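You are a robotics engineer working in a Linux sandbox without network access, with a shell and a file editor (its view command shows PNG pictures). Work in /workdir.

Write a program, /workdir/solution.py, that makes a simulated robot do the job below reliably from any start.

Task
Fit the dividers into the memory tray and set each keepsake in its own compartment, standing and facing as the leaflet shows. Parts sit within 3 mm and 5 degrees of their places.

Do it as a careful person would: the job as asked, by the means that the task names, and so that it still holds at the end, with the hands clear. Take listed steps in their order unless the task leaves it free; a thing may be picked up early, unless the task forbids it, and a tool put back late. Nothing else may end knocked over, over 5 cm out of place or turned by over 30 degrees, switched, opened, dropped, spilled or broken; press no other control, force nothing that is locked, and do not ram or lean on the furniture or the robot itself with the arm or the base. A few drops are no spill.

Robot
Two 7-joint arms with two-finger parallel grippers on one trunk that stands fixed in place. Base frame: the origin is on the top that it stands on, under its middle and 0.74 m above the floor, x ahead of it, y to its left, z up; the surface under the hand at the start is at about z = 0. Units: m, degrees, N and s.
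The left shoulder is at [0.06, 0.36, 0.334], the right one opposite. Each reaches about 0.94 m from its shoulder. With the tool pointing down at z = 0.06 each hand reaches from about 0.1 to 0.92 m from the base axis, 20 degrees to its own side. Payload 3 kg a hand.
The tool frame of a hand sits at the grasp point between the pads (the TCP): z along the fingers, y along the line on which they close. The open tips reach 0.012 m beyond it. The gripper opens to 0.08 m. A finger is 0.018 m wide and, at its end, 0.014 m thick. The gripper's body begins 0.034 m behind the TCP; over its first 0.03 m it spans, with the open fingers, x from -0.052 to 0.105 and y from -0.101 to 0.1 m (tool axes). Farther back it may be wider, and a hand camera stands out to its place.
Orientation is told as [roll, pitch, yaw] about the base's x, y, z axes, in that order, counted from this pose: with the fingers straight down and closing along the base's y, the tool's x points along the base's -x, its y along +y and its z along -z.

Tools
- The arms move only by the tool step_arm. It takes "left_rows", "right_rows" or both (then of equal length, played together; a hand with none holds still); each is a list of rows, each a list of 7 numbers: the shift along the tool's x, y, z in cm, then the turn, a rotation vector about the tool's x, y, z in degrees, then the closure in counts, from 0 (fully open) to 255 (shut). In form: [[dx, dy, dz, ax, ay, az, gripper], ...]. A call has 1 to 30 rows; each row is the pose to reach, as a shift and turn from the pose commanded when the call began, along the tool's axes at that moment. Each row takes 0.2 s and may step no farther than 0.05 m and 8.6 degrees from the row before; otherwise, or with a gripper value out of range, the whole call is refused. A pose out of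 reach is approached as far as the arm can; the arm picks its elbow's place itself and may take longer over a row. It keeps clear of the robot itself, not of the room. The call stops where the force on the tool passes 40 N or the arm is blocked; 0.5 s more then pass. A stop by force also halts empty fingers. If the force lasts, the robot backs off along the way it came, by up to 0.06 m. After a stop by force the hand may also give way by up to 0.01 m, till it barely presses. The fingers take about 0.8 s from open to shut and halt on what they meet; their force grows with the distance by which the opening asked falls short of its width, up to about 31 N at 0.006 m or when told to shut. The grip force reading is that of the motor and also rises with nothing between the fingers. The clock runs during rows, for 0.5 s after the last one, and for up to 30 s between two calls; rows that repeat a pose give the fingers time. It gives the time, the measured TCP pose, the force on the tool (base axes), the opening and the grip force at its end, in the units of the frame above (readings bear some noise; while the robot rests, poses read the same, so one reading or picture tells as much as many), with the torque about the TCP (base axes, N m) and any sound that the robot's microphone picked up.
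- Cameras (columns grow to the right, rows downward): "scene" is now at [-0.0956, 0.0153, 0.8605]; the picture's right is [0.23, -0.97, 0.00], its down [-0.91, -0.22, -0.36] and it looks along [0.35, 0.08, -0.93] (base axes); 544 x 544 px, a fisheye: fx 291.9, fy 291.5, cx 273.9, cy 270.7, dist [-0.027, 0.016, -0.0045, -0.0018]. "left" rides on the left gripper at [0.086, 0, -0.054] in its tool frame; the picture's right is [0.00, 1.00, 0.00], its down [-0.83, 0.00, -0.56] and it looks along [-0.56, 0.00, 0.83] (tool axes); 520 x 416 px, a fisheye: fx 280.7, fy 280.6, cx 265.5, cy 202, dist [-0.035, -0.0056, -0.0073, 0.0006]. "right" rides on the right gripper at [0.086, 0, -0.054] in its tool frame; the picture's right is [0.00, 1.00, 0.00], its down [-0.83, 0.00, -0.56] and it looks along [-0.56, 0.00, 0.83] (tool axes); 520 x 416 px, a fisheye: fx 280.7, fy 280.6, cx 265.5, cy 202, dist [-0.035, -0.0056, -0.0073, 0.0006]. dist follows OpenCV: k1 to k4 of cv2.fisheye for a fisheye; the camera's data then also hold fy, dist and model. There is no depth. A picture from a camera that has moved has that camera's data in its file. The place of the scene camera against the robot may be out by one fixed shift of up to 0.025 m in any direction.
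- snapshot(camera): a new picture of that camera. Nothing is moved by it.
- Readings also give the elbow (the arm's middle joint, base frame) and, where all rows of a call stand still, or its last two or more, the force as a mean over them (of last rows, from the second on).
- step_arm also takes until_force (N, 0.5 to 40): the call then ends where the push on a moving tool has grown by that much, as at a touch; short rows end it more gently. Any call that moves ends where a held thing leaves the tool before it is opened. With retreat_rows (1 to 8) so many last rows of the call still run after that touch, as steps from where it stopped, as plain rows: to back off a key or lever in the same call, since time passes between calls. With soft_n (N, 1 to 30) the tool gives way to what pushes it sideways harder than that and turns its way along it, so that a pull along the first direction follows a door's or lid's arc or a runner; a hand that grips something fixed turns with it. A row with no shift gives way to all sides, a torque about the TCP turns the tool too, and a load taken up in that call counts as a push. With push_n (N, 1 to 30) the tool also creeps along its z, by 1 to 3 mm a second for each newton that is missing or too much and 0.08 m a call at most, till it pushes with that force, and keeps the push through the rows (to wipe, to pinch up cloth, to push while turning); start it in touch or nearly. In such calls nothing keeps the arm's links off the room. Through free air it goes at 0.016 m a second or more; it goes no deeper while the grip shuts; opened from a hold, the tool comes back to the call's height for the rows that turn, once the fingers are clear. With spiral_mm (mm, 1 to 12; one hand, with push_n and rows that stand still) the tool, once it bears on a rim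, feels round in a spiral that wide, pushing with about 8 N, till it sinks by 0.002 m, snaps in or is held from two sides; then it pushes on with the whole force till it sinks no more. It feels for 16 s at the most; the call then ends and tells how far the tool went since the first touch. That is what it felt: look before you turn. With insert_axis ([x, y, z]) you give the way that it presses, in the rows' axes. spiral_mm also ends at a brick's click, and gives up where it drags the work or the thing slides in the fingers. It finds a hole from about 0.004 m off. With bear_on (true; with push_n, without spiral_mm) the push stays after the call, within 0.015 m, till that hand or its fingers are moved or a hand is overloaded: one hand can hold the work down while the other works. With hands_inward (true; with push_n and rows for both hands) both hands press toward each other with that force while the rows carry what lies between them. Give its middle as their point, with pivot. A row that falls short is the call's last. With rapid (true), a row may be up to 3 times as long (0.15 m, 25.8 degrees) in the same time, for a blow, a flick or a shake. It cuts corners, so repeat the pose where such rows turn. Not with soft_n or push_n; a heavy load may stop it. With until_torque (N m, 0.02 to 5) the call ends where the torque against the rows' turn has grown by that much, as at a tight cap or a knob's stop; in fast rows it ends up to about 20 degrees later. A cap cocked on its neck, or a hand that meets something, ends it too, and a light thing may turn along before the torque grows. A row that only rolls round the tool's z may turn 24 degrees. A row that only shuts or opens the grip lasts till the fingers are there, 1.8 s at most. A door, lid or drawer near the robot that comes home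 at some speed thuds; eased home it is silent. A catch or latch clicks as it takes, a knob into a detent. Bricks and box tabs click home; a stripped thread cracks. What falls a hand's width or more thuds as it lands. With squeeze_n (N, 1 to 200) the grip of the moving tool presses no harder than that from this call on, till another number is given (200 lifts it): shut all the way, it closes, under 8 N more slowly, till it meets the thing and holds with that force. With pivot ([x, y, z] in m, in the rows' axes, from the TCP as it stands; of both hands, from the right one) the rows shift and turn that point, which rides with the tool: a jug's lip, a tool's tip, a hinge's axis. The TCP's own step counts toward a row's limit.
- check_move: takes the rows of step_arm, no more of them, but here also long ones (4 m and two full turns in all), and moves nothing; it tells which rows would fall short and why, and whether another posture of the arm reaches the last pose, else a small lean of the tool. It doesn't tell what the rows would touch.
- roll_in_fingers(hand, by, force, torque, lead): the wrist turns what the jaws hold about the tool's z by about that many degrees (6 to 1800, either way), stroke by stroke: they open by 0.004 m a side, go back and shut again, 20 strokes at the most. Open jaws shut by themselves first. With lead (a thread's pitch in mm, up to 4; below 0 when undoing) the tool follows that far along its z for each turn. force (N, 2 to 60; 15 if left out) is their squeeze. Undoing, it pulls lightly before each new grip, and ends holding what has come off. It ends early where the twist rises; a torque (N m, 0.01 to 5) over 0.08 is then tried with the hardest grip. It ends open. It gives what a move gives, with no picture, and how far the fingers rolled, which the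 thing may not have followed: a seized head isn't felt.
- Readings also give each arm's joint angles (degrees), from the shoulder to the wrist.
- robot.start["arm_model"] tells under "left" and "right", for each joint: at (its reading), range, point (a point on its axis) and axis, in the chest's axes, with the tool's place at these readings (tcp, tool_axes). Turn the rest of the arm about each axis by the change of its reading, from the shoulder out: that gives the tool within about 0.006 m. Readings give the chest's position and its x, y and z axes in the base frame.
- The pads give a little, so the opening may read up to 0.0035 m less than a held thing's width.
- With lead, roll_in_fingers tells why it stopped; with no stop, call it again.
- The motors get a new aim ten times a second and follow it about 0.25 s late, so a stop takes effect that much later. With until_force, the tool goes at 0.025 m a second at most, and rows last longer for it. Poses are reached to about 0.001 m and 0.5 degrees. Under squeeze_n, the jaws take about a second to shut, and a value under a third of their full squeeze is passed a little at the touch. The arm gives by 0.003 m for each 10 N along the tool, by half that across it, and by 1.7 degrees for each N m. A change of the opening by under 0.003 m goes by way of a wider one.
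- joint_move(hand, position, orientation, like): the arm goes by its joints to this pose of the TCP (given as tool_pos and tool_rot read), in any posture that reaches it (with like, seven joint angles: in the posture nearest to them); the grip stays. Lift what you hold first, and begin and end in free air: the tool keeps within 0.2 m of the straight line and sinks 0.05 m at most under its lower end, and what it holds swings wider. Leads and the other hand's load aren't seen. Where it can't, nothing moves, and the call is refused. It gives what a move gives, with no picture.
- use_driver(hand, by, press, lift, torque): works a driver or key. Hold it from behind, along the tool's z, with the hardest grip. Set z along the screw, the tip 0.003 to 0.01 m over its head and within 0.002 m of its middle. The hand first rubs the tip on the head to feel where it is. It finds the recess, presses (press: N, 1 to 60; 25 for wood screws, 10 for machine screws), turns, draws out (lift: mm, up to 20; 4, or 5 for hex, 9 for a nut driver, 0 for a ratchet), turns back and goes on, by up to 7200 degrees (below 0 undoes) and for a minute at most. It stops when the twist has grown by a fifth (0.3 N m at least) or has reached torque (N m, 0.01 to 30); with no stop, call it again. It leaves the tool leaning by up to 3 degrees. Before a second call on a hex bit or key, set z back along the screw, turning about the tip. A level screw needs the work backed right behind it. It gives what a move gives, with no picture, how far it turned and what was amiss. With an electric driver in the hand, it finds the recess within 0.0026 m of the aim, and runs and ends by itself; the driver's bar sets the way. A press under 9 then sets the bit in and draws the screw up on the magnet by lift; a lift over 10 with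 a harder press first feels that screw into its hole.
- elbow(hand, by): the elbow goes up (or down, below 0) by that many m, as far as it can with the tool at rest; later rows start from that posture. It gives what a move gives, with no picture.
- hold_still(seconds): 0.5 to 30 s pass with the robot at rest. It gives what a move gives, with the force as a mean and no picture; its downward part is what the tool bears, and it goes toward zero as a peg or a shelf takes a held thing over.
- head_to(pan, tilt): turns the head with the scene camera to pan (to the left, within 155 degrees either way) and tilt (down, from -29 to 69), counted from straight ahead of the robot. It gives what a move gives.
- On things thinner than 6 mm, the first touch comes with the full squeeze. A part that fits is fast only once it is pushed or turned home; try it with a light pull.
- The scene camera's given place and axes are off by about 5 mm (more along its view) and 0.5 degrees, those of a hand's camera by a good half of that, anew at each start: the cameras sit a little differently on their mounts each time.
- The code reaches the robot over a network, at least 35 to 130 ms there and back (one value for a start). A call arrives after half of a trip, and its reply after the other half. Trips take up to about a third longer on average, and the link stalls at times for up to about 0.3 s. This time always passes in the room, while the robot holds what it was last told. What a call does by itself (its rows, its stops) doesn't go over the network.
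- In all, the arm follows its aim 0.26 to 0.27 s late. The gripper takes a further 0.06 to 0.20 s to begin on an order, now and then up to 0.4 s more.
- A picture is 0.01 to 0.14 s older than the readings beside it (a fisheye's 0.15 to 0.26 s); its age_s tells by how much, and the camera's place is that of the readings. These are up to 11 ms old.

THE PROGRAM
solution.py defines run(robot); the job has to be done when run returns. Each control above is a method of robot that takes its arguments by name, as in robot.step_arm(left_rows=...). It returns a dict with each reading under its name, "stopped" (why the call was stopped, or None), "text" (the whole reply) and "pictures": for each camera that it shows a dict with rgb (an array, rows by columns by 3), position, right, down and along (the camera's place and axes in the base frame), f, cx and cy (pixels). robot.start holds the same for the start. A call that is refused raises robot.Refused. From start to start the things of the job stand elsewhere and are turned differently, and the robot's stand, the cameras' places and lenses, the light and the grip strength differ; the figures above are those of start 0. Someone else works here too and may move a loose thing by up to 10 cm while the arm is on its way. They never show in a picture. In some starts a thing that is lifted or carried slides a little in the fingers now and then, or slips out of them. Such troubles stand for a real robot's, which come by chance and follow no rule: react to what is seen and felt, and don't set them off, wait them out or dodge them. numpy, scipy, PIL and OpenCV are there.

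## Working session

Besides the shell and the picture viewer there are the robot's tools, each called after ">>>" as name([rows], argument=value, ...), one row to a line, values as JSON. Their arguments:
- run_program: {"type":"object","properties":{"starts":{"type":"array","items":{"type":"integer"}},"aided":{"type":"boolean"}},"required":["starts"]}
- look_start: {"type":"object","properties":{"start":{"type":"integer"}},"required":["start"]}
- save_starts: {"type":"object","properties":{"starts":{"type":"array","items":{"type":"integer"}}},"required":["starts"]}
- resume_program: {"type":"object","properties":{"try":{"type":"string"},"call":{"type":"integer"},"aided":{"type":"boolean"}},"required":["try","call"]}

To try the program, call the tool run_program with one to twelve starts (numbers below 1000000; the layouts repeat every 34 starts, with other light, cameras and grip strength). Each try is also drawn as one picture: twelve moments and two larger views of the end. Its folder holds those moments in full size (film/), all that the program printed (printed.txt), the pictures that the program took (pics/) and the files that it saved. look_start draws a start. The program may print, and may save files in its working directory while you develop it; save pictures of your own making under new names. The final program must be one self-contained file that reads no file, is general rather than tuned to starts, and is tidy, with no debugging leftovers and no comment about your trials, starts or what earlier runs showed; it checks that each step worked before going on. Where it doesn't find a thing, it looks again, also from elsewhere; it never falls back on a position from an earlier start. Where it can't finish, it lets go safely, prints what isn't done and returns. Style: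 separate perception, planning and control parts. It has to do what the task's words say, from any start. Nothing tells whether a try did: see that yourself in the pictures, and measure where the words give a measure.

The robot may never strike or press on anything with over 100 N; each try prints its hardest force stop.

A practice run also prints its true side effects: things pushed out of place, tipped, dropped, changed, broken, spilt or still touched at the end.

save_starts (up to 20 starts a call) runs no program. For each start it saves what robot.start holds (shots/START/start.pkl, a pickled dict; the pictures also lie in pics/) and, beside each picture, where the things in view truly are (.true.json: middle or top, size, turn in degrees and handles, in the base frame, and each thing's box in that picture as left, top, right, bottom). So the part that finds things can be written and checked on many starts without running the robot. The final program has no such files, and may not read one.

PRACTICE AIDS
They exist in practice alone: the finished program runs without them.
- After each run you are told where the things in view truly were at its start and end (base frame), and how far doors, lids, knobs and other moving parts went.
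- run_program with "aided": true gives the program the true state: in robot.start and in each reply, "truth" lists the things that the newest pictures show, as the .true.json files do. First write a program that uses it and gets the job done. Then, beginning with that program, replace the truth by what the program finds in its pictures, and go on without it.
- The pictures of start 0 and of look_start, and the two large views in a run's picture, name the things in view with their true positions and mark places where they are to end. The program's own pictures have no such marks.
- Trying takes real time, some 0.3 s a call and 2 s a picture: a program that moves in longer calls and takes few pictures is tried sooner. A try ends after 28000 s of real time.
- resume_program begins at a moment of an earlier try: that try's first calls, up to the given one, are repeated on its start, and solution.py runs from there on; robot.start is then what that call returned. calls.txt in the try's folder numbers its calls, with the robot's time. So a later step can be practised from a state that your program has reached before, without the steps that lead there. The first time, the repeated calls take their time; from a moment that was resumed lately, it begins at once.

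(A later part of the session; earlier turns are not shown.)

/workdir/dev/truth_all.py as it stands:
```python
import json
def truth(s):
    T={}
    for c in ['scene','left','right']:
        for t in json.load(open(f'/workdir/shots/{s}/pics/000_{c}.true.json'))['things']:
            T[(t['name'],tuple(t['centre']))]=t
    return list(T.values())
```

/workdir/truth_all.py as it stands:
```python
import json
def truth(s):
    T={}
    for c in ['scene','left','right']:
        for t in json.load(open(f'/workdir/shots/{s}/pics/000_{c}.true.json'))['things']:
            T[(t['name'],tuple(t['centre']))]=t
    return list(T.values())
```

```bash
cd /workdir; cat src/d_planning.py
```

```text
# ======================================================================================
# Planning
# ======================================================================================

HOVER = 0.075       # over a grip or a place: the hand's camera has it in the middle of its picture
HEADROOM = 0.06     # all that lies on the table is lower than this
WALL_GAP = np.array([0.0, 0.14])   # walls may stand this near to the mat, behind it and at its sides
BODY_GAP = 0.035    # kept from the robot's own body, of which BODY_SLACK may be given up at a stop
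BODY_SLACK = 0.025
WORK_CENTRE = np.array([0.35, 0.0, 0.0])
MEETING_POINT = np.array([0.45, 0.0, 0.25])   # where one hand passes a thing to the other
PICK_GAP, RELEASE_GAP = 0.008, 0.002   # between each open finger and the thing
NUDGE_OPENING = 0.008
CORNER_LEANS = (0, -15, 15, -19, -24, -29, 30, -35, 42, 50, 56)   # for reaching in beside the robot's body
NO_LOAD = np.zeros((0, 3))
JOINT_WEIGHT = np.array([1.5, 1.5, 1, 1, 0.7, 0.7, 0.3]) / 180


def other(hand):
    return HANDS[1 - HANDS.index(hand)]


def resting(hand, tool):
    """The posture of an idle arm that leaves the most room for the other hand's tool at this pose."""
    x, y, _ = apply(MIRROR[hand], tool[:3, 3]) - SHOULDER
    return TURNED_IN if np.hypot(x, y) < 0.27 and y > x else PARKED


def effort(start, goal):
    return np.linalg.norm((goal - start) * JOINT_WEIGHT, axis=-1)


def distances(a, b):
    """From each point of one set to each of another."""
    squares = (a ** 2).sum(axis=-1)[..., None] + (b ** 2).sum(axis=-1)[..., None, :] - 2 * a @ np.swapaxes(b, -1, -2)
    return np.sqrt(squares.clip(0))


class Space:
    """The room that one arm has, with the other arm at rest and perhaps a load in either hand."""

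    def __init__(self, scene, hand, other_joints=PARKED, load=NO_LOAD, other_load=NO_LOAD):
        self.scene, self.hand = scene, hand
        frames = link_frames(other(hand), other_joints)
        self.other, self.other_load = ball_centres(frames), apply(frames[-1], other_load)
        self.loaded = len(load) > 0
        self.points = np.vstack([(0, 0, TIP), load])
        self.radii = np.concatenate([BALL_RADIUS, np.full(len(self.points), 0.004)])
        self.links = np.concatenate([BALL_LINK, np.full(len(self.points), 6)])
        self.gripper = np.arange(len(self.radii)) >= len(BALL_RADIUS) - GRIPPER_BALLS

    def gaps(self, joints, low=False):
        """Gaps to each kind of obstacle in each posture, that to the robot's body first.

        A low gripper is among the things on the table, where hand_gap checks it instead.
        """
        frames = link_frames(self.hand, joints)
        centres = np.concatenate([ball_centres(frames), carried(frames[-1], self.points)], axis=1)
        x, y, z = np.moveaxis(centres, -1, 0)
        near, far = self.scene.table.low - WALL_GAP, self.scene.table.high + WALL_GAP
        inner = self.links < 4
        own = distances(centres, centres[:, inner]) - self.radii[inner]
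        own[:, self.links[:, None] - self.links[inner] < 3] = 1
        body = np.concatenate([distances(centres, self.other) - BALL_RADIUS, own[..., self.links[inner] < 2]], axis=-1)
        body[:, self.gripper[:, None] & (np.concatenate([BALL_LINK, BALL_LINK[BALL_LINK < 2]]) == 0)] = 1
        body[:, self.links < 4, len(BALL_LINK):] = 1
        body = body.min(axis=-1) - BODY_GAP
        fixed = [body, own.min(axis=-1), np.min([far[0] - x, far[1] - y, y - near[1]], axis=0),
                 distances(centres, self.other_load).min(axis=-1, initial=1) - 0.025]
        loose = [z - HEADROOM, STAND.distance(centres) - 0.005]
        deep = (z - self.radii < HEADROOM) & ~self.gripper & (self.links > 1)
        if low and deep.any():
            loose[0][deep] = np.min([z[deep], *(solid.distance(apply(inverse(frame), centres[deep]))
                                                for solid, frame in self.scene.solids())], axis=0) - 0.005
        if self.scene.leaflet.pose is not None:
            loose.append(LEAFLET.distance(apply(inverse(self.scene.leaflet.pose), centres)) - 0.012)
        moving = self.links > 1
        gaps = [(gap - self.radii)[:, moving].min(axis=1) for gap in fixed]
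        gaps += [(gap - self.radii)[:, moving & ~(self.gripper & low)].min(axis=1) for gap in loose]
        return np.array([*gaps, column_gap(frames[-1]), *([-frames[-1][:, 2, 2] - 0.4] * self.loaded)]).T

    def options(self, tool, low=False):
        """Clear postures for a pose of the tool, and how awkward each is."""
        joints = postures(self.hand, tool)
        room = np.minimum(joints - JOINT_LOW, JOINT_HIGH - joints)
        costs = (3 * np.exp(-room / 12).sum(axis=1) + (np.abs(joints[:, [2, 4]]) / 110).sum(axis=1) ** 2
                 + np.maximum(np.abs(joints[:, 0]) - 90, 0) / 45 + np.exp((35 - joints[:, 3]) / 12)
                 + 0.7 * np.exp(-(joints[:, 5] / 12) ** 2)
                 + np.maximum(-link_frames(self.hand, joints)[WRIST_LINK, :, 0, 3] - 0.02, 0) / 0.01)
        best = np.argsort(costs)[:100:2]
        if not len(best):
            return joints, costs
        gaps = self.gaps(joints[best], low)
        clear = (gaps[:, 0] > -BODY_SLACK) & (gaps[:, 1:].min(axis=1) > 0)
        return joints[best][clear], costs[best][clear] + 1.2 * np.exp(-gaps[clear].min(axis=1) / 0.015)

    def hovering(self, hover, lows, low_costs):
        """The cost and the posture of hovering such that one of the low postures is near."""
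        highs, high_costs = self.options(hover)
        change = np.abs(lows[:, None] - highs).max(axis=-1)
        costs = np.where(change < 40, (low_costs[:, None] + high_costs) / 2 + change / 60, np.inf).min(axis=0)
        return (costs.min(), highs[costs.argmin()]) if np.isfinite(costs).any() else (np.inf, None)

    def path(self, start, goal, seed=0):
        """Postures between which the joints can move evenly, from start to goal; None if there are none."""
        def gaps(joints):
            return np.column_stack([self.gaps(joints), wrist_gap(joints)])

        def free(a, b):
            return np.all(gaps(np.linspace(a, b, 2 + int(np.abs(b - a).max() / 3))) >= least)

        least = np.minimum(gaps(np.array([start, goal])).min(axis=0), 0) - 1e-6
        if free(start, goal):
            return [goal]
        random = np.random.default_rng(seed)
        nodes = random.uniform([-150, -80, -60, 50, -30, -15, -200], [150, 60, 60, 165, 30, 15, 110], (560, 7))
        nodes[:, 5] += 180 - nodes[:, 1] - nodes[:, 3]
        nodes[:200] = np.linspace(start, goal, 200) + random.normal(0, 16, (200, 7))
        nodes[200:260] = np.repeat([start, goal], 30, axis=0) + random.normal(0, 8, (60, 7))
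        for end, rise, inward in product((start, goal), (0.06, 0.14, 0.22), (0, 0.1)):
            tool = tool_at(self.hand, end)
            above = postures(self.hand, raised(pose(inward * unit(WORK_CENTRE - tool[:3, 3]) * [1, 1, 0]) @ tool, rise))
            nodes = np.vstack([nodes, above[np.argsort(effort(end, above))[:12:4]]])
        nodes = nodes[np.all((nodes > JOINT_LOW + 8) & (nodes < JOINT_HIGH - 8), axis=1)]
        nodes = np.vstack([start, goal, nodes[gaps(nodes).min(axis=1) > 0.005]])
        lengths = effort(nodes[:, None], nodes) ** 1.3 + 0.15
        known_free = set()
        for _ in range(600):
            distance, previous = dijkstra(lengths, indices=1, return_predecessors=True)
            if np.isinf(distance[0]):
                break
            route = [0]
            while route[-1] != 1:
                route.append(previous[route[-1]])
            for edge in zip(route, route[1:]):
                if edge not in known_free and not free(*nodes[list(edge)]):
                    lengths[edge] = lengths[edge[::-1]] = 0
                    break
                known_free.add(edge)
            else:
                return list(nodes[route[1:]])
        return None


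def gap_between(pieces, obstacles, enough=0.02):
    """The least gap between two lists of (solid, pose) pairs."""
    gap = enough
    for (piece, frame), (solid, place) in product(pieces, obstacles):
        if np.linalg.norm(frame[:3, 3] - place[:3, 3]) > piece.reach + solid.reach + gap:
            continue
        relative = inverse(place) @ frame
        corners = apply(relative, piece.corners)
        if np.all(corners.min(axis=0) < solid.high + gap) and np.all(corners.max(axis=0) > solid.low - gap):
            for body, points in ((solid, apply(relative, piece.edge_points)),
                                 (piece, apply(inverse(relative), solid.edge_points))):
                close = np.all((points > body.low - gap) & (points < body.high + gap), axis=1)
                gap = body.distance(points[close]).min(initial=gap)
    return gap


def hand_gap(tool, opening, obstacles):
    """How far the fingers and the palm are from the table, the stand and (solid, pose) pairs."""
    pieces = [(PALM, tool), *((finger, tool @ pose((0, side * opening / 2, 0))) for side, finger in FINGERS.items())]
    lowest = min(apply(frame, piece.corners)[:, 2].min() for piece, frame in pieces)
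    return gap_between(pieces, [*obstacles, (STAND, np.eye(4))], min(lowest, 0.02))


def hold_of(grip, lean=0):
    """The tool's pose in the frame of the thing that it holds."""
    centred = pose((-0.75 * TIP * np.sin(np.radians(lean)), 0, 0), turn("y", lean))
    return flat_pose(grip.x * MM, grip.y * MM, grip.angle, grip.tips * MM + TIP) @ DOWN @ centred


@dataclass
class Grasp:
    hold: np.ndarray    # the tool's pose in the frame of the part
    width: float
    cost: float = 0.0
    rest: np.ndarray = field(default_factory=lambda: np.eye(4))   # how the part is to lie at a spot on the table


def known_grasps(part, leans):
    return [Grasp(hold_of(grip, lean), grip.width * MM, grip.cost + abs(lean) / 15)
            for grip, lean in product(part.grips, leans)]


def level_holds(part, point, heading, lean, depths):
    """Holds with the pads level, and the fingertips about so many mm under a point but clear of the table."""
    tool = flat_pose(*point[:2], heading, point[2]) @ hold_of(Grip(0, 0), lean)
    deepest = apply(tool, FINGERS[1].corners)[:, 2].min() - 2 * MM
    depths = np.unique(np.minimum(np.array(depths) * MM, deepest))
    return [inverse(part.pose) @ raised(tool, -depth) for depth in depths]


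def grounded(solid, frame):
    """The pose, shifted so that the solid lies on the table at the origin."""
    lowest = apply(frame, solid.corners)[:, 2].min(initial=frame[2, 3])
    return pose((*-apply(frame, solid.centre)[:2], -lowest)) @ frame


def pinch(points):
    """Where the pads meet points in the tool's frame, and how prone those are to squeeze out; None if they would."""
    x, y, z = points.T / MM
    under = (np.abs(x) < PAD_WIDTH / 2 - 1.5) & (np.abs(z) < TIP / MM - 2)
    beside = (np.abs(x) < PAD_WIDTH / 2 + 2) & (z < TIP / MM + 1.5)
    if under.sum() < 30:
        return None
    low, high = y[under].min(), y[under].max()
    slope = max(low - y[beside].min(), y[beside].max() - high) / 3.5
    one, two = (points[under & (np.abs(y - side) < 0.5), ::2] / MM for side in (low, high))
    offset = np.maximum(one.min(axis=0) - two.max(axis=0), two.min(axis=0) - one.max(axis=0)).clip(0)
    skew = np.linalg.norm(offset) / (high - low + 1)
    twisted = min(np.ptp(0.985 * y[under] + side * 0.174 * across[under]) for across in (x, z) for side in (-1, 1))
    return (low * MM, high * MM, slope + skew + max(high - low - twisted, 0)) if slope < 0.5 and skew < 0.45 else None


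def rough_grasps(part):
    """Grasps that will do to fetch a keepsake from however it lies, and to set it down as upright as can be."""
    solid, grasps = part.solid, []
    surface = np.vstack([solid.surface[0], solid.edge_points])
    x, y, _ = part.pose[:3, 2] if 6 < tilt_of(part.pose) < 174 else part.pose[:3, 0]
    headings = np.degrees(np.arctan2(y, x)) + np.arange(0, part.period if part.stands else 360, 15)
    for heading, slide, lean in product(headings, (0, -7, 7, -13, 13, -17, 17), CORNER_LEANS):
        point = part.centre + turn("z", heading)[:, 0] * slide * MM
        for hold in level_holds(part, point, heading, lean, (9, 5, 2, -1, -6)):
            if met := pinch(apply(inverse(hold), surface)):
                low, high, flaw = met
                hold = hold @ pose((0, (low + high) / 2, 0))
                new_lean = np.degrees(np.arctan2(hold[2, 0], -hold[2, 2])).clip(min(CORNER_LEANS), max(CORNER_LEANS))
                rest = grounded(solid, DOWN @ pose(rotation=turn("y", new_lean)) @ inverse(hold))
                off_middle = np.linalg.norm(apply(inverse(hold), solid.centre)[::2] - (0, 0.004))
                cost = 3 * flaw + off_middle / 0.008 + max(abs(lean), abs(new_lean)) / 15
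                cost += max(tilt_of(rest) - 10, 0) / 4
                grasps.append(Grasp(hold, high - low, cost, rest))
    return grasps


def cross_grasps(divider):
    """Grasps across a fallen divider; those near an end leave the most of it for the other hand."""
    solid, frame, grasps = divider.solid, divider.pose, []
    level = flat_pose(0, 0, -yaw_of(frame)) @ frame
    width, rest = np.ptp(apply(level, solid.corners)[:, 1]), grounded(solid, level)
    for inset, side, spin, lean in product(np.arange(0.012, solid.high[0], 0.014), (-1, 1), (0, 180), (0, -15, 20)):
        point = apply(frame, solid.centre + (side * (solid.high[0] - inset), 0, 0))
        for hold in level_holds(divider, point, yaw_of(frame) + spin, lean, (6, 3, 0)):
            depth = point[2] - apply(frame @ hold, (0, 0, TIP))[2]
            facing_in = side * hold[0, 0] < 0
            grasps.append(Grasp(hold, width, inset / 0.03 + abs(lean) / 8 + 2 * facing_in - depth / 0.002, rest))
    return grasps


def roll_of(hold):
    """By how much the tool is rolled about a divider's length, from standing over its upper edge."""
    return np.degrees(np.arctan2(-hold[1, 2], -hold[2, 2]))


def load_of(solid, held):
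    """Points that outline a held solid, in the tool's frame."""
    return apply(held, np.vstack([solid.corners[::max(len(solid.corners) // 8, 1)],
                                  np.linspace(solid.low, solid.high, 9)]))


def viewpoint(point, distance, yaw, lean=0):
    """A pose of the tool from which its camera looks at a point."""
    axes = turn("z", yaw) @ DOWN[:3, :3] @ turn("y", lean)
    return pose(point - axes @ (CAMERA_PLACE + distance * CAMERA_AXIS), axes)


@dataclass
class Stop:
    """One end of a transfer: the thing's pose there, and the tool's pose and posture over it."""
    cost: float
    frame: np.ndarray
    hover: np.ndarray
    joints: np.ndarray
    opening: float
    lift: float = 0.0         # how far over its place the thing is let go, for the fingers to have room
    idle: np.ndarray = None   # the other arm's posture meanwhile


@dataclass
class Transfer:
    cost: float
    part: Part
    hand: str
    grasp: Grasp
    pick: Stop
    place: Stop
    final: bool = True

    @property
    def hold(self):
        return self.grasp.hold


class Planner:
    """Chooses the hand, the grip and the postures for moving a part."""

    def __init__(self, scene):
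        self.scene = scene
        self.refused = []   # (hand, tool pose) that have failed
        self.cleared = []   # the parts that have been put out of the way

    def forget(self):
        self.refused, self.cleared = [], []

    def is_refused(self, hand, tool):
        return any(hand == which and np.all(np.less(difference(tool, known), (0.006, 6)))
                   for which, known in self.refused)

    def _stop(self, part, hand, hold, frame, opening, room, lift=0.0):
        """The stop with the handiest hover from which the way down is clear, or None."""
        tool, obstacles = raised(frame @ hold, lift), self.scene.solids(part)
        if self.is_refused(hand, tool):
            return None
        idle = resting(other(hand), tool)
        space = Space(self.scene, hand, idle, load_of(part.solid, inverse(hold)))
        lows = space.options(tool, low=True)
        if not len(lows[0]):
            return None
        gate = raised(frame @ hold, self.gate_height(part, frame, hold))
        back, inward = -tool[:3, 2] * [1, 1, 0], unit((WORK_CENTRE - tool[:3, 3]) * [1, 1, 0])
        for aside in (0, 0.04, 0.08):
            hover = pose(HOVER * back + aside * inward) @ raised(frame @ hold, HOVER)
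            cost, joints = space.hovering(hover, *lows)
            if joints is not None and not self.is_refused(hand, hover):
                way = [pose(share * (hover - gate)[:3, 3]) @ gate for share in (0, 0.2, 0.4, 0.7)]
                least = min(min(hand_gap(step, opening, obstacles), self.load_gap(part, step @ inverse(hold)))
                            for step in way)
                if least > 1.5 * MM:
                    cost += aside / 0.06 + lift / 0.008
                    cost += 2 * np.exp(-min(room, least) / 0.003) + 3 * np.exp(-column_gap(tool) / 0.003)
                    return Stop(cost, frame, hover, joints, opening, lift, idle)
        return None

    def load_gap(self, part, frame):
        return gap_between([(part.solid, frame)], [*self.scene.solids(part), (STAND, np.eye(4))], 0.01)

    def gate_height(self, part, frame, hold):
        """How far to rise straight up for the fingers to clear the thing, or the thing its surroundings."""
        heights = apply(frame, part.solid.corners)[:, 2]
        near = [apply(place, solid.corners)[:, 2].max() for solid, place in self.scene.solids(part)
                if gap_between([(part.solid, frame)], [(solid, place)], 0.005) < 0.005]
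        return min(max(heights.max() - (frame @ hold)[2, 3] + TIP + 0.009,
                       max(near, default=0) - heights.min() + 0.008), HOVER)

    def pick_stop(self, part, hand, grasp, frame):
        tool, obstacles = frame @ grasp.hold, self.scene.solids(part)
        if column_gap(tool) < 0 or hand_gap(tool, grasp.width, obstacles) < 0.5 * MM:
            return None
        for gap in (PICK_GAP, PICK_GAP / 2, PICK_GAP / 3):
            opening = grasp.width + 2 * gap
            room = hand_gap(tool, opening, obstacles)
            if room > 1.5 * MM and hand_gap(tool, grasp.width + 6 * MM, [(part.solid, frame)]) > 1 * MM:
                return self._stop(part, hand, grasp.hold, frame, opening, room * gap / PICK_GAP)
        return None

    def place_stop(self, part, hand, grasp, spot):
        frame, opening = spot @ grasp.rest, grasp.width + 2 * RELEASE_GAP
        lift, room = self.release_lift(part, frame @ grasp.hold, opening)
        return None if lift is None else self._stop(part, hand, grasp.hold, frame, opening, room + 0.002, lift)

    def best_place(self, part, hand, grasp, spots):
        stops = filter(None, (self.place_stop(part, hand, grasp, spot) for spot in spots))
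        return min(stops, key=lambda stop: stop.cost, default=None)

    def release_lift(self, part, tool, opening, highest=0.022):
        """How far the tool must stay over a pose for the fingers to open there, and their room then."""
        lift, obstacles = 0.0, self.scene.solids(part)
        while lift < (0.001 if part.is_divider else highest):
            room = hand_gap(raised(tool, lift), opening, obstacles)
            if room > 1.0 * MM:
                return lift, room
            lift += max(1.05 * MM - room, 1.0 * MM)
        return None, 0.0

    def transfers(self, part, origin, spots, grasps, bound=np.inf):
        """The best way to move the part from a pose to any of some spots, if it costs less than the bound."""
        best, patience = None, 30
        for grasp, hand in sorted(product(grasps, HANDS), key=lambda way: way[0].cost):
            if grasp.cost + 1.5 > bound or patience < 0:
                break
            picks = [stop for frame in (part.alike(origin) if tilt_of(origin) < 6 else [origin])
                     if (stop := self.pick_stop(part, hand, grasp, frame)) and grasp.cost + stop.cost < bound]
            places = [stop for spot in (spots if picks else ()) if (stop := self.place_stop(part, hand, grasp, spot))]
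            patience -= bool(places)
            for pick, place in product(picks, places):
                cost = grasp.cost + pick.cost + place.cost + effort(pick.joints, place.joints)
                if cost < bound:
                    best, bound = Transfer(cost, part, hand, grasp, pick, place), cost
        return best

    def free_spots(self, part):
        """A few places on the table with room round them, the handiest first, each as a list of poses."""
        obstacles = [*self.scene.solids(part), (STAND, np.eye(4))]
        points = np.array(list(product(np.arange(0.14, 0.56, 0.04), np.arange(-0.4, 0.41, 0.04), [0.01])))
        room = np.min([solid.distance(apply(inverse(frame), points)) for solid, frame in obstacles], axis=0)
        good = (room > 0.05) & self.scene.table.holds(points, part.solid.radius + 0.03)
        awkward = np.linalg.norm(points - WORK_CENTRE, axis=1) - 3 * np.minimum(room, part.solid.radius + 0.07)
        return [[frame for yaw in range(0, 360, 45)
                 if gap_between([(part.solid, frame := flat_pose(x, y, yaw))], obstacles) > 0.018]
                for x, y, _ in points[good][np.argsort(awkward[good])][:12:3]]

    def direct(self, part, origin):
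        targets = part.alike(self.scene.target(part))
        upright = self.transfers(part, origin, targets, known_grasps(part, (0,)))
        if upright and upright.cost < 9:
            return upright
        return self.transfers(part, origin, targets, known_grasps(part, (-15, 15, -30, 30)),
                              upright.cost if upright else np.inf) or upright

    def staging(self, part, bound=np.inf):
        """A transfer to a free spot: from there the part can go straight to its place, or at least lies better."""
        for rough in (False,) * int(part.stands) + (True,) * (not part.is_divider):
            grasps = rough_grasps(part) if rough else known_grasps(part, CORNER_LEANS)
            for spots in filter(None, self.free_spots(part)):
                move = self.transfers(part, part.pose, spots, grasps, bound)
                if move is None:
                    break
                if not part.stands or self.direct(part, move.place.frame):
                    return replace(move, final=False)
        return None

    def fetching(self, divider):
        """The best way to pick up a fallen divider. Where it can go shows only once it is in the hand."""
        best = None
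        for grasp, hand in sorted(product(cross_grasps(divider), HANDS), key=lambda way: way[0].cost):
            if best and grasp.cost + 1 > best.cost:
                break
            stop = self.pick_stop(divider, hand, grasp, divider.pose)
            if stop and (best is None or grasp.cost + stop.cost < best.cost):
                best = Transfer(grasp.cost + stop.cost, divider, hand, grasp, stop, stop, final=False)
        return best

    def passing(self, divider, giver, hold):
        """The giver's posture and pose for holding a divider out, and the other hand's transfer of it from there."""
        taker, best, bound = other(giver), None, np.inf
        targets = divider.alike(self.scene.target(divider))
        fits = [(grasp, stop) for grasp in known_grasps(divider, (0, -15, 15, -30, 30))
                if (stop := self.best_place(divider, taker, grasp, targets))]
        for yaw in range(0, 360, 30):
            station = pose(MEETING_POINT, turn("z", yaw) @ turn("x", roll_of(hold) / 2)) @ pose(-divider.solid.centre)
            giving, offered, joints = self.handiest(giver, [station @ hold], PARKED)
            for (grasp, place), frame in product(fits, divider.alike(station)):
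                tool, cost = frame @ grasp.hold, giving + grasp.cost + place.cost
                if cost + 1 >= bound or self.is_refused(taker, tool) or difference(tool, offered)[0] < 0.06:
                    continue
                space, hover = Space(self.scene, taker, joints), tool @ pose((0, 0, -HOVER))
                lows = space.options(tool)
                taking, high = space.hovering(hover, *lows) if len(lows[0]) else (np.inf, None)
                if cost + taking < bound:
                    bound, pick = cost + taking, Stop(taking, frame, hover, high, FULL_OPENING / 2)
                    best = joints, offered, Transfer(bound, divider, taker, grasp, pick, place)
        return best

    def next_move(self, part):
        """A transfer of the part to its place, or else to a better spot, or else of a neighbour out of its way."""
        if part.stands:
            direct = self.direct(part, part.pose)
            if self.scene.in_compartment(part) or direct and (direct.cost < 15 or part.is_divider):
                return direct
            move = self.staging(part, direct.cost - 3 if direct else np.inf) or direct
        else:
            move = self.fetching(part) if part.is_divider else self.staging(part)
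        neighbours = {np.linalg.norm(loose.centre - part.centre): loose for loose in self.scene.loose()
                      if loose not in (part, *self.cleared) and loose.pose is not None}
        for distance in sorted(neighbours):
            if move is None and distance < 0.14 + part.solid.radius:
                move = self.staging(neighbours[distance])
                self.cleared.append(neighbours[distance])
        return move

    def redirect(self, move, final):
        """The transfer with a new stop for the part in hand: at its place if final, else anywhere safe."""
        part = move.part
        for spots in [part.alike(self.scene.target(part))] if final else self.free_spots(part):
            if stop := self.best_place(part, move.hand, move.grasp, spots):
                return replace(move, place=stop, final=final)
        return self.redirect(move, False) if final else replace(move, place=move.pick, final=False)

    def touching(self, part, x, opening, joints):
        """The hand, its hold and its stop for pressing on a part in the tray, so many mm from its middle."""
        ways, frame = [], flat_pose(*part.pose[:2, 3], yaw_of(part.pose), part.pose[2, 3])
        for lean in (0, -15, 15, -30, 30):
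            for hand, angle in product(HANDS, range(0, 360, 45)):
                hold = hold_of(Grip(0, part.solid.high[2] / MM, angle, x), lean)
                room = hand_gap(frame @ hold, opening, self.scene.solids(part))
                if room > 3 * MM and (stop := self._stop(part, hand, hold, frame, opening, room)):
                    ways.append((stop.cost + abs(lean) / 10 + effort(joints[hand], stop.joints), hand, hold, stop))
            if ways and min(way[0] for way in ways) < 5:
                break
        return min(ways, key=lambda way: way[0])[1:] if ways else None

    def handiest(self, hand, tools, start):
        """The handiest of these poses of the tool with its posture, as (cost, pose, posture)."""
        best = np.inf, None, None
        for tool in tools:
            joints, costs = Space(self.scene, hand).options(tool)
            if len(joints) and not self.is_refused(hand, tool):
                costs = costs + effort(start, joints)
                best = min(best, (costs.min(), tool, joints[costs.argmin()]), key=lambda option: option[0])
        return best
```

```bash
cd /workdir; cat dev/n.sh; cat dev/load.py; cat dev/x17.py; grep -v '^ *[0-9]* *   ' runs/034_start305/notes.txt | head -80
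```

```text
#!/bin/bash
# n.sh RUN FROM TO
awk -F'[][]' -v a=$2 -v b=$3 '$2>=a && $2<=b' /workdir/runs/$1/notes.txt | grep -v "stop: stopped in row" | sed -E 's/ +/ /g; s/\[ /[/g; s/ \]/]/g' | cut -c1-130
import pickle,sys,time,glob,os,json
sys.path.insert(0,'/workdir/dev')
for f in sorted(glob.glob('/workdir/src/*.py')): exec(compile(open(f).read(),f,'exec'))
from cam import save,tile
from truth_all import truth
np.set_printoptions(suppress=True,linewidth=160,precision=4)
SH={'memory tray':TRAY,'long divider':LONG_DIVIDER,'short divider':SHORT_DIVIDER,'beach photo block':BEACH_PHOTO,'yellow star':STAR,'toy lighthouse':LIGHTHOUSE,'toy boat':BOAT,'brass compass':COMPASS,'toy beach hut':HUT,'sand bottle':BOTTLE,'sunset photo block':SUNSET_PHOTO,'toy pail':PAIL,'heart keepsake':HEART,'tray leaflet':LEAFLET,'divider holder':HOLDER}
SYM={'yellow star':72,'toy lighthouse':1,'toy boat':180,'brass compass':90,'toy beach hut':180,'sand bottle':1,'toy pail':1,'long divider':180,'short divider':180,'divider holder':180}
def tpose(t): return flat_pose(*t['centre'][:2],t['yaw'],t['foot_top_z'][0])
def toolof(st,h): return pose(st[h+'_tool_pos'],Rotation.from_euler('xyz',st[h+'_tool_rot'],degrees=True).as_matrix()@np.diag([-1.,1,-1]))
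NOB=np.zeros((0,4))
def overlay(v,items,crop=None,zoom=3,gain=1.3,scene=()):
    im=np.clip(v.rgb*gain,0,255).astype(np.uint8)
    o=np.zeros(2)
    if crop is not None:
        c,r=crop; c=v.project(np.array(c)).round().astype(int); o=c-r
        im=cv2.copyMakeBorder(im,400,400,400,400,0)[max(0,o[1]+400):o[1]+400+2*r,max(0,o[0]+400):o[0]+400+2*r]
        if im.shape[:2]!=(2*r,2*r): im=np.zeros((2*r,2*r,3),np.uint8)
    im=cv2.resize(im,None,fx=zoom,fy=zoom,interpolation=cv2.INTER_CUBIC)
    for k,(s,f) in enumerate(items):
        ol=Outline(v,s,f,list(scene)); P=ol.points[ol.match(f,2)[1]]
        for p in v.project(apply(f,P)): cv2.circle(im,tuple((((p-o+.5)*zoom-.5)*16).astype(int)),11,[(0,255,0),(255,0,255)][k%2],-1,cv2.LINE_AA,4)
    return im
def balls_of(st,own=None): return body_balls({h:st[h+'_joint angles'] for h in HANDS},own)
def draw(v,items,zoom=2,gain=1.2):
    im=cv2.resize(np.clip(v.rgb*gain,0,255).astype(np.uint8),None,fx=zoom,fy=zoom,interpolation=cv2.INTER_CUBIC)
    for s,f in items:
        for p in v.project(apply(f,s.edge_points)): cv2.circle(im,tuple((((p+.5)*zoom-.5)*16).astype(int)),7,(0,255,0),-1,cv2.LINE_AA,4)
    return im
NAMES={'beach photo':'beach photo block','star':'yellow star','lighthouse':'toy lighthouse','boat':'toy boat','compass':'brass compass','heart':'heart keepsake','beach hut':'toy beach hut','sand bottle':'sand bottle','sunset photo':'sunset photo block','pail':'toy pail','long divider':'long divider','short divider':'short divider','tray':'memory tray','leaflet':'tray leaflet'}
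def rec(run):
    f=glob.glob(f'/workdir/runs/{int(run):03d}_*/rec.pkl')[0]; return pickle.load(open(f,'rb'))
def snaps(L): return [i for i,(n,k,r) in enumerate(L) if n=='snapshot']
def at(L,i):
    """scene and view as they were at snapshot i"""
    n,k,r=L[i]; name=k['camera']; sc=Scene(); cam=Camera()
    b=r.get('belief')
    if b:
        sc.table=Table(*b['table']); cam=Camera(*b['camera'])
        for t,p in zip((sc.tray,sc.holder,sc.leaflet,*sc.parts),b['poses']): t.pose=p
        for p,f in zip(sc.parts,b['fitted']): p.fitted=f
    st={}
    for _,_,q in L[:i+1]:
        if isinstance(q,dict): st.update(q)
    hand=(toolof(st,name),st[name+'_grip_width']) if name in HANDS else ()
    return sc,View(r['pictures'][name],cam,sc.table,balls_of(st,name),*hand)
def pics(L,idx,n=3,name='m',gain=1.2):
    ims=[]
    for i in idx:
        im=np.clip(list(L[i][2]['pictures'].values())[0]['rgb']*gain,0,255).astype(np.uint8)
        im=cv2.resize(im,(520,416)).copy(); cv2.putText(im,str(i),(5,15),0,0.5,(255,255,0)); ims.append(im)
    save(name,tile(ims,n))
def recs(pat):
    return [(os.path.basename(os.path.dirname(f)),pickle.load(open(f,'rb'))) for f in sorted(glob.glob(f'/workdir/runs/{pat}*/rec.pkl'))]
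def truth_at(L,i):
    return L[i][2].get('truth') or []
def true_error(part,t,tray):
    """error of a truth entry against the part's place: x,y,z mm in the place's frame, yaw"""
    P=flat_pose(*tray['centre'][:2],tray['yaw'])@part.place
    T=flat_pose(*t['centre'][:2],t['yaw'],t['foot_top_z'][0])@pose((0,-0.0019 if part.name=='star' else 0,0))
    e=inverse(P)@T
    return e[:3,3]*1000,(0 if part.period==ROUND else wrap(yaw_of(e),part.period)),t.get('tilt',0)
def judge(T):
    tray=[t for t in T if t['name']=='memory tray'][0]; out=[]
    for p in leaflet_steps():
        c=[true_error(p,t,tray) for t in T if t['name']==NAMES[p.name]]
        if not c: out.append(p.name[:7]+' ?'); continue
        e,y,tl=min(c,key=lambda q:np.linalg.norm(q[0]))
        bad=np.hypot(*e[:2])>2.6 or abs(y)>4.4 or abs(e[2])>1.5 or tl>3
        out.append(('!!' if bad else '')+f"{p.name[:7]} {e[0]:.1f},{e[1]:.1f}"+(f",z{e[2]:.0f}" if abs(e[2])>.6 else '')+(f" {y:.0f}°" if abs(y)>.9 else '')+(f" t{tl}" if tl else ''))
    return ' | '.join(out)

DROP_DIVIDERS, DROP_KEEPSAKES, ONLY, TILTED = 2, 4, "keepsakes", 0
def _run(robot):
    job = Job(robot); sc, arms = job.scene, job.arms
    rng = np.random.default_rng(int(abs(robot.start["left_tool_pos"][0]) * 1e4) + int(abs(robot.start["right_tool_pos"][1]) * 1e4))
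    todo = [sc.parts[k] for k in [rng.integers(0, 2), rng.integers(2, 5)][:DROP_DIVIDERS] + list(5 + rng.permutation(10)[:DROP_KEEPSAKES])]
    lift = Fitter._lift
    def dropping(self):
        lift(self)
        if self.part in todo and self.move.final:
            todo.remove(self.part); move, hand = self.move, self.hand
            share = rng.uniform(0.05, 0.9)
            goal = pose((move.place.hover - move.pick.hover)[:3, 3] * share + (0, 0, rng.uniform(0.01, 0.04))) @ arms.aim[hand] @ pose(rotation=turn("z", rng.uniform(-20, 20)))
            load = arms.loads.pop(hand)
            rows = arms._rows(hand, arms.line(hand, goal, 0.035) + [goal] * 3); R = rows[hand + "_rows"]
            arms.preset(hand, move.grasp.width + 0.014)
            for r in R[max(1, len(R) - 5):]: r[6] = arms.closure[hand]
            arms._moved(hand, arms.call("step_arm", **rows), goal); arms.aim[hand] = arms.tool(hand)
            print("DROP", self.part.name, round(share, 2))
            arms.release(hand, 0); arms.loads[hand] = load; arms.follow(hand, [arms.aim[hand]])
    Fitter._lift = dropping
    tilted = [sc.parts[rng.integers(0, 2)], sc.parts[rng.integers(2, 5)]][:TILTED]
    home = DividerFitter._press_home
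    def tilting(self):
        ok = home(self)
        if ok and self.part in tilted:
            tilted.remove(self.part); h = [(0, 11), (9, 0), (5, 5)][rng.integers(0, 3)]
            arms.move(self.hand, self._tool(h), 0.001, until_force=4); print("TILT", h)
        return ok
    DividerFitter._press_home = tilting
    try:
        if ONLY == "dividers":
            job.lookout.take_stock(); job.fit_dividers(LONG_DIVIDER); job.fit_dividers(SHORT_DIVIDER)
        elif ONLY == "keepsakes":
            job.lookout.take_stock(); job.fit_dividers(LONG_DIVIDER); job.fit_dividers(SHORT_DIVIDER)
            for p in list(todo): job.fit(p, 0.5)
        else:
            job.work()
    except Setback as s:
        print("Stopped:", s)
    job.finish()
    print("fitted", "".join("+" if p.fitted else "-" for p in sc.parts))
[21] 4 calibrated 0.92 [0.3584 0.0636] 95.99 [-0.3953  2.7329  0.207 ] [-0.1668  0.4944  0.098 ]
[38] 4 calibrated 0.94 [0.3583 0.0638] 96.05 [1.3557 1.0749 2.6102] [-0.1729  0.1487 -0.1405]
[45]   see long divider [411.2 356.2   6. ] 84.56 c3.1 v0.93 e0.84
[45] long divider right 4.0 True 4 [ 0.  0. 23.] 0 0 0
[52]   see long divider [411.1 357.6   6. ] 84.59 c3.0 v0.91 e0.98
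[55]   see long divider [410.9 356.    6. ] 84.57 c2.8 v0.83 e0.97
[59]   gripped 0.0035 0.004 [ 1.3 -0.3 -0.4]
[65]   tray [358.2  63.7] 96.0 0.91
[69]    stop: stopped in row 13 (right hand): the force on the tool changed by as much as was asked; the commanded pose now 
[70]    gauge [ 5.2  6.9 12.9  4.2  6.1 35.7] [0.3 0.3 0.3] [ 0.02 -0.02  0.  ]
[71]   tray [358.5  63.9] 95.95 0.92
[71]    offset 0.1
[74]    stop: stopped in row 22 (right hand): the force on the tool changed by as much as was asked; the commanded pose now 
[75]    level [ 0.1  6.5 23.3  0.1  7.6 24.1] [ 0.8 -0.2  0.1] [0.04 0.1  0.  ]
[78]    over [ 1.5  0.2 26.6  1.2 -0.4 39. ] [-0.5  1.  -1.1] [-0.01  0.01  0.01]
[79]    end0 0 [ 2.2  0.5 19.4  1.9 -0.2 31.8] [-1.   0.5 -0.5] [0.02 0.02 0.01]
[80]    over [-0.5 -0.  17.8 -0.6 -0.2 26.6] [1.6 0.1 0. ] [ 0.01 -0.01  0.06]
[81]    end1 0 [-0.8 -0.4 18.8 -0.9 -0.1 21.4] [2.7 1.  0.1] [ 0.01 -0.03 -0.05]
[82]    stop: stopped in row 23 (right hand): the force on the tool changed by as much as was asked; the commanded pose now 
[83]    home [-0.1 -1.  -0.3 -0.1 -0.3 -0.3] [-0.  -0.2  0.6] [ 0.02  0.05 -0.01]
[89]   tray [358.5  63.2] 96.07 0.93
[89]   error long divider [ 0.3 -0.6 -0. ] [ 0.  0. -0.] 0.96 0.89
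[95]   see long divider [369.1 359.9   6. ] 84.6 c3.2 v0.93 e0.78
[95] long divider right 3.0 True 4 [ 0.  0. 23.] 0 0 0
[102]   see long divider [369.  359.5   6. ] 84.55 c3.0 v0.90 e0.97
[105]   see long divider [369.  359.9   6. ] 84.59 c2.8 v0.84 e0.97
[108]   gripped 0.0037 0.004 [-0.3 -0.   0.2]
[111] DROP long divider 0.75
[114] long divider: it slipped out of the fingers
[117]   track holder [330.2 365.2] 84.2 [0.0003 0.2053]
[120]   suspects [(385, 212, 3.0), (327, 392, 0.9), (282, 392, 0.8)]
[132]   locate long divider [381.5 193.6  46. ] 94 tilt 0 c2.7 v0.90 e0.88 s-0.0 4
[132] long divider right 1.1 True 4 [ 0.  0. 23.] 0 0 0
[135]   see long divider [381.5 197.1  34. ] 94.27 c2.6 v0.91 e0.95
[138]   see long divider [381.7 193.   34. ] 94.34 c2.5 v0.84 e0.95
[142]   gripped 0.0037 0.004 [ 0.5 -0.5  0.1]
[147]   tray [358.5  63.4] 96.11 0.94
[151]    stop: stopped in row 13 (right hand): the force on the tool changed by as much as was asked; the commanded pose now 
[152]    gauge [ 5.   7.4 11.7  3.9  7.3 35.8] [0.  0.2 0.8] [-0.01 -0.01 -0.02]
[153]   tray [358.6  63.3] 96.1 0.95
[153]    offset 0.1
[156]    stop: stopped in row 22 (right hand): the force on the tool changed by as much as was asked; the commanded pose now 
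[157]    level [ 0.7  6.7 23.9  0.7  6.7 23.9] [ 0.2 -0.5  0.2] [ 0.01 -0.04 -0.04]
[160]    over [ 0.6 -0.2 26.7  0.3 -0.2 38.2] [0.2 0.3 0.3] [ 0.    0.   -0.01]
[161]    end0 0 [ 1.1  0.7 20.4  0.8  0.7 31.9] [ 0.2 -0.  -0.3] [-0.01  0.    0.02]
[162]    over [-0.5  0.9 19.3 -0.7  0.9 27.6] [2.7 0.5 0.4] [-0.01 -0.03  0.01]
[163]    end1 0 [-1.4  0.3 19.2 -1.4  0.3 20.6] [ 3.2 -1.1  0.5] [-0.   -0.04 -0.03]
[164]    stop: stopped in row 23 (right hand): the force on the tool changed by as much as was asked; the commanded pose now 
[165]    home [-0.6  0.5 -0.3 -0.6  0.   0.1] [-1.1  0.3  0.4] [-0.03  0.    0.02]
[171]   tray [358.4  62.3] 95.92 0.92
[171]   error long divider [0.2 0.2 0. ] [0. 0. 0.] 0.68 0.81
[175]   see short divider [243.5 371.7   6. ] 84.59 c2.4 v0.92 e0.92
[175] short divider left 12.8 True 4 [-64.   0.  23.] 15 15 0
[184]   see short divider [243.3 371.7   6. ] 84.51 c2.1 v1.00 e0.88
[190]   gripped 0.0033 0.004 [-1.1  0.4 -1.2]
[193] DROP short divider 0.21
[196] short divider: it slipped out of the fingers
[201]   track holder [330.3 364.7] 84.4 [0.0005 0.3864]
[205]   suspects [(261, 267, 3.1), (326, 384, 1.0)]
[214]   locate short divider [261.5 307.2  13.4] 84 tilt 114 c2.9 v0.85 e0.90 s-2.1 4
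[214] short divider right -1.2 False 23 [-83.  -5.  10.] 0 0 114
[217]   see short divider [272.3 305.7  18.4] 83.61 c2.8 v1.00 e0.80
[224]   width 0.0 0.02349727595361814
[225] short divider: the fingers didn't get round it
[229]   see short divider [269.3 308.8  18.4] 84.42 c2.8 v0.96 e0.83
[229] short divider right -0.9 False 23 [-69.  -5.  10.] 0 0 114
[232]   see short divider [269.2 308.1  18.4] 84.3 c2.8 v0.97 e0.65
[239]   gripped 0.0223 0.0235 [-1.5 -0.2  3. ]
[241]   pass right -115 [-69.  -5.  10.] [-10.   0.  23.] 15 4.9
[252]    stop: stopped in row 1 (right hand): the held thing left the tool; the commanded pose is now the measured one
[252]   taken 0.0029 [-0.9, 0.6, -0.3] [1.3, -0.4, 0.9]
[262]   tray [358.6  62.3] 95.89 0.9
[265]    stop: stopped in row 23 (left hand): the force on the tool changed by as much as was asked; the commanded pose now l
[266]    level [-10.4   7.   21.6 -10.4   6.6  20.3] [ 0.1 -0.2  0.5] [0.02 0.06 0.  ]
[270]    stop: stopped in row 16 (left hand): the force on the tool changed by as much as was asked; the commanded pose now l
[271]    gauge [ 4.1  6.8 18.9  2.4  6.9 44.4] [ 0.2  0.4 -0.3] [-0.02 -0.01  0.  ]
[272]   tray [358.8  61.7] 95.88 0.86
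[272]    offset 0.3
[274]    over [ 1.5  0.1 26.9  1.2  0.5 38.2] [-0.6  0.2  0.4] [-0.01  0.02 -0.01]
[275]    end0 0 [ 0.7  0.8 22.8  0.5  1.2 31.8] [ 0.  -0.7  5.1] [-0.02  0.4   0.04]
```

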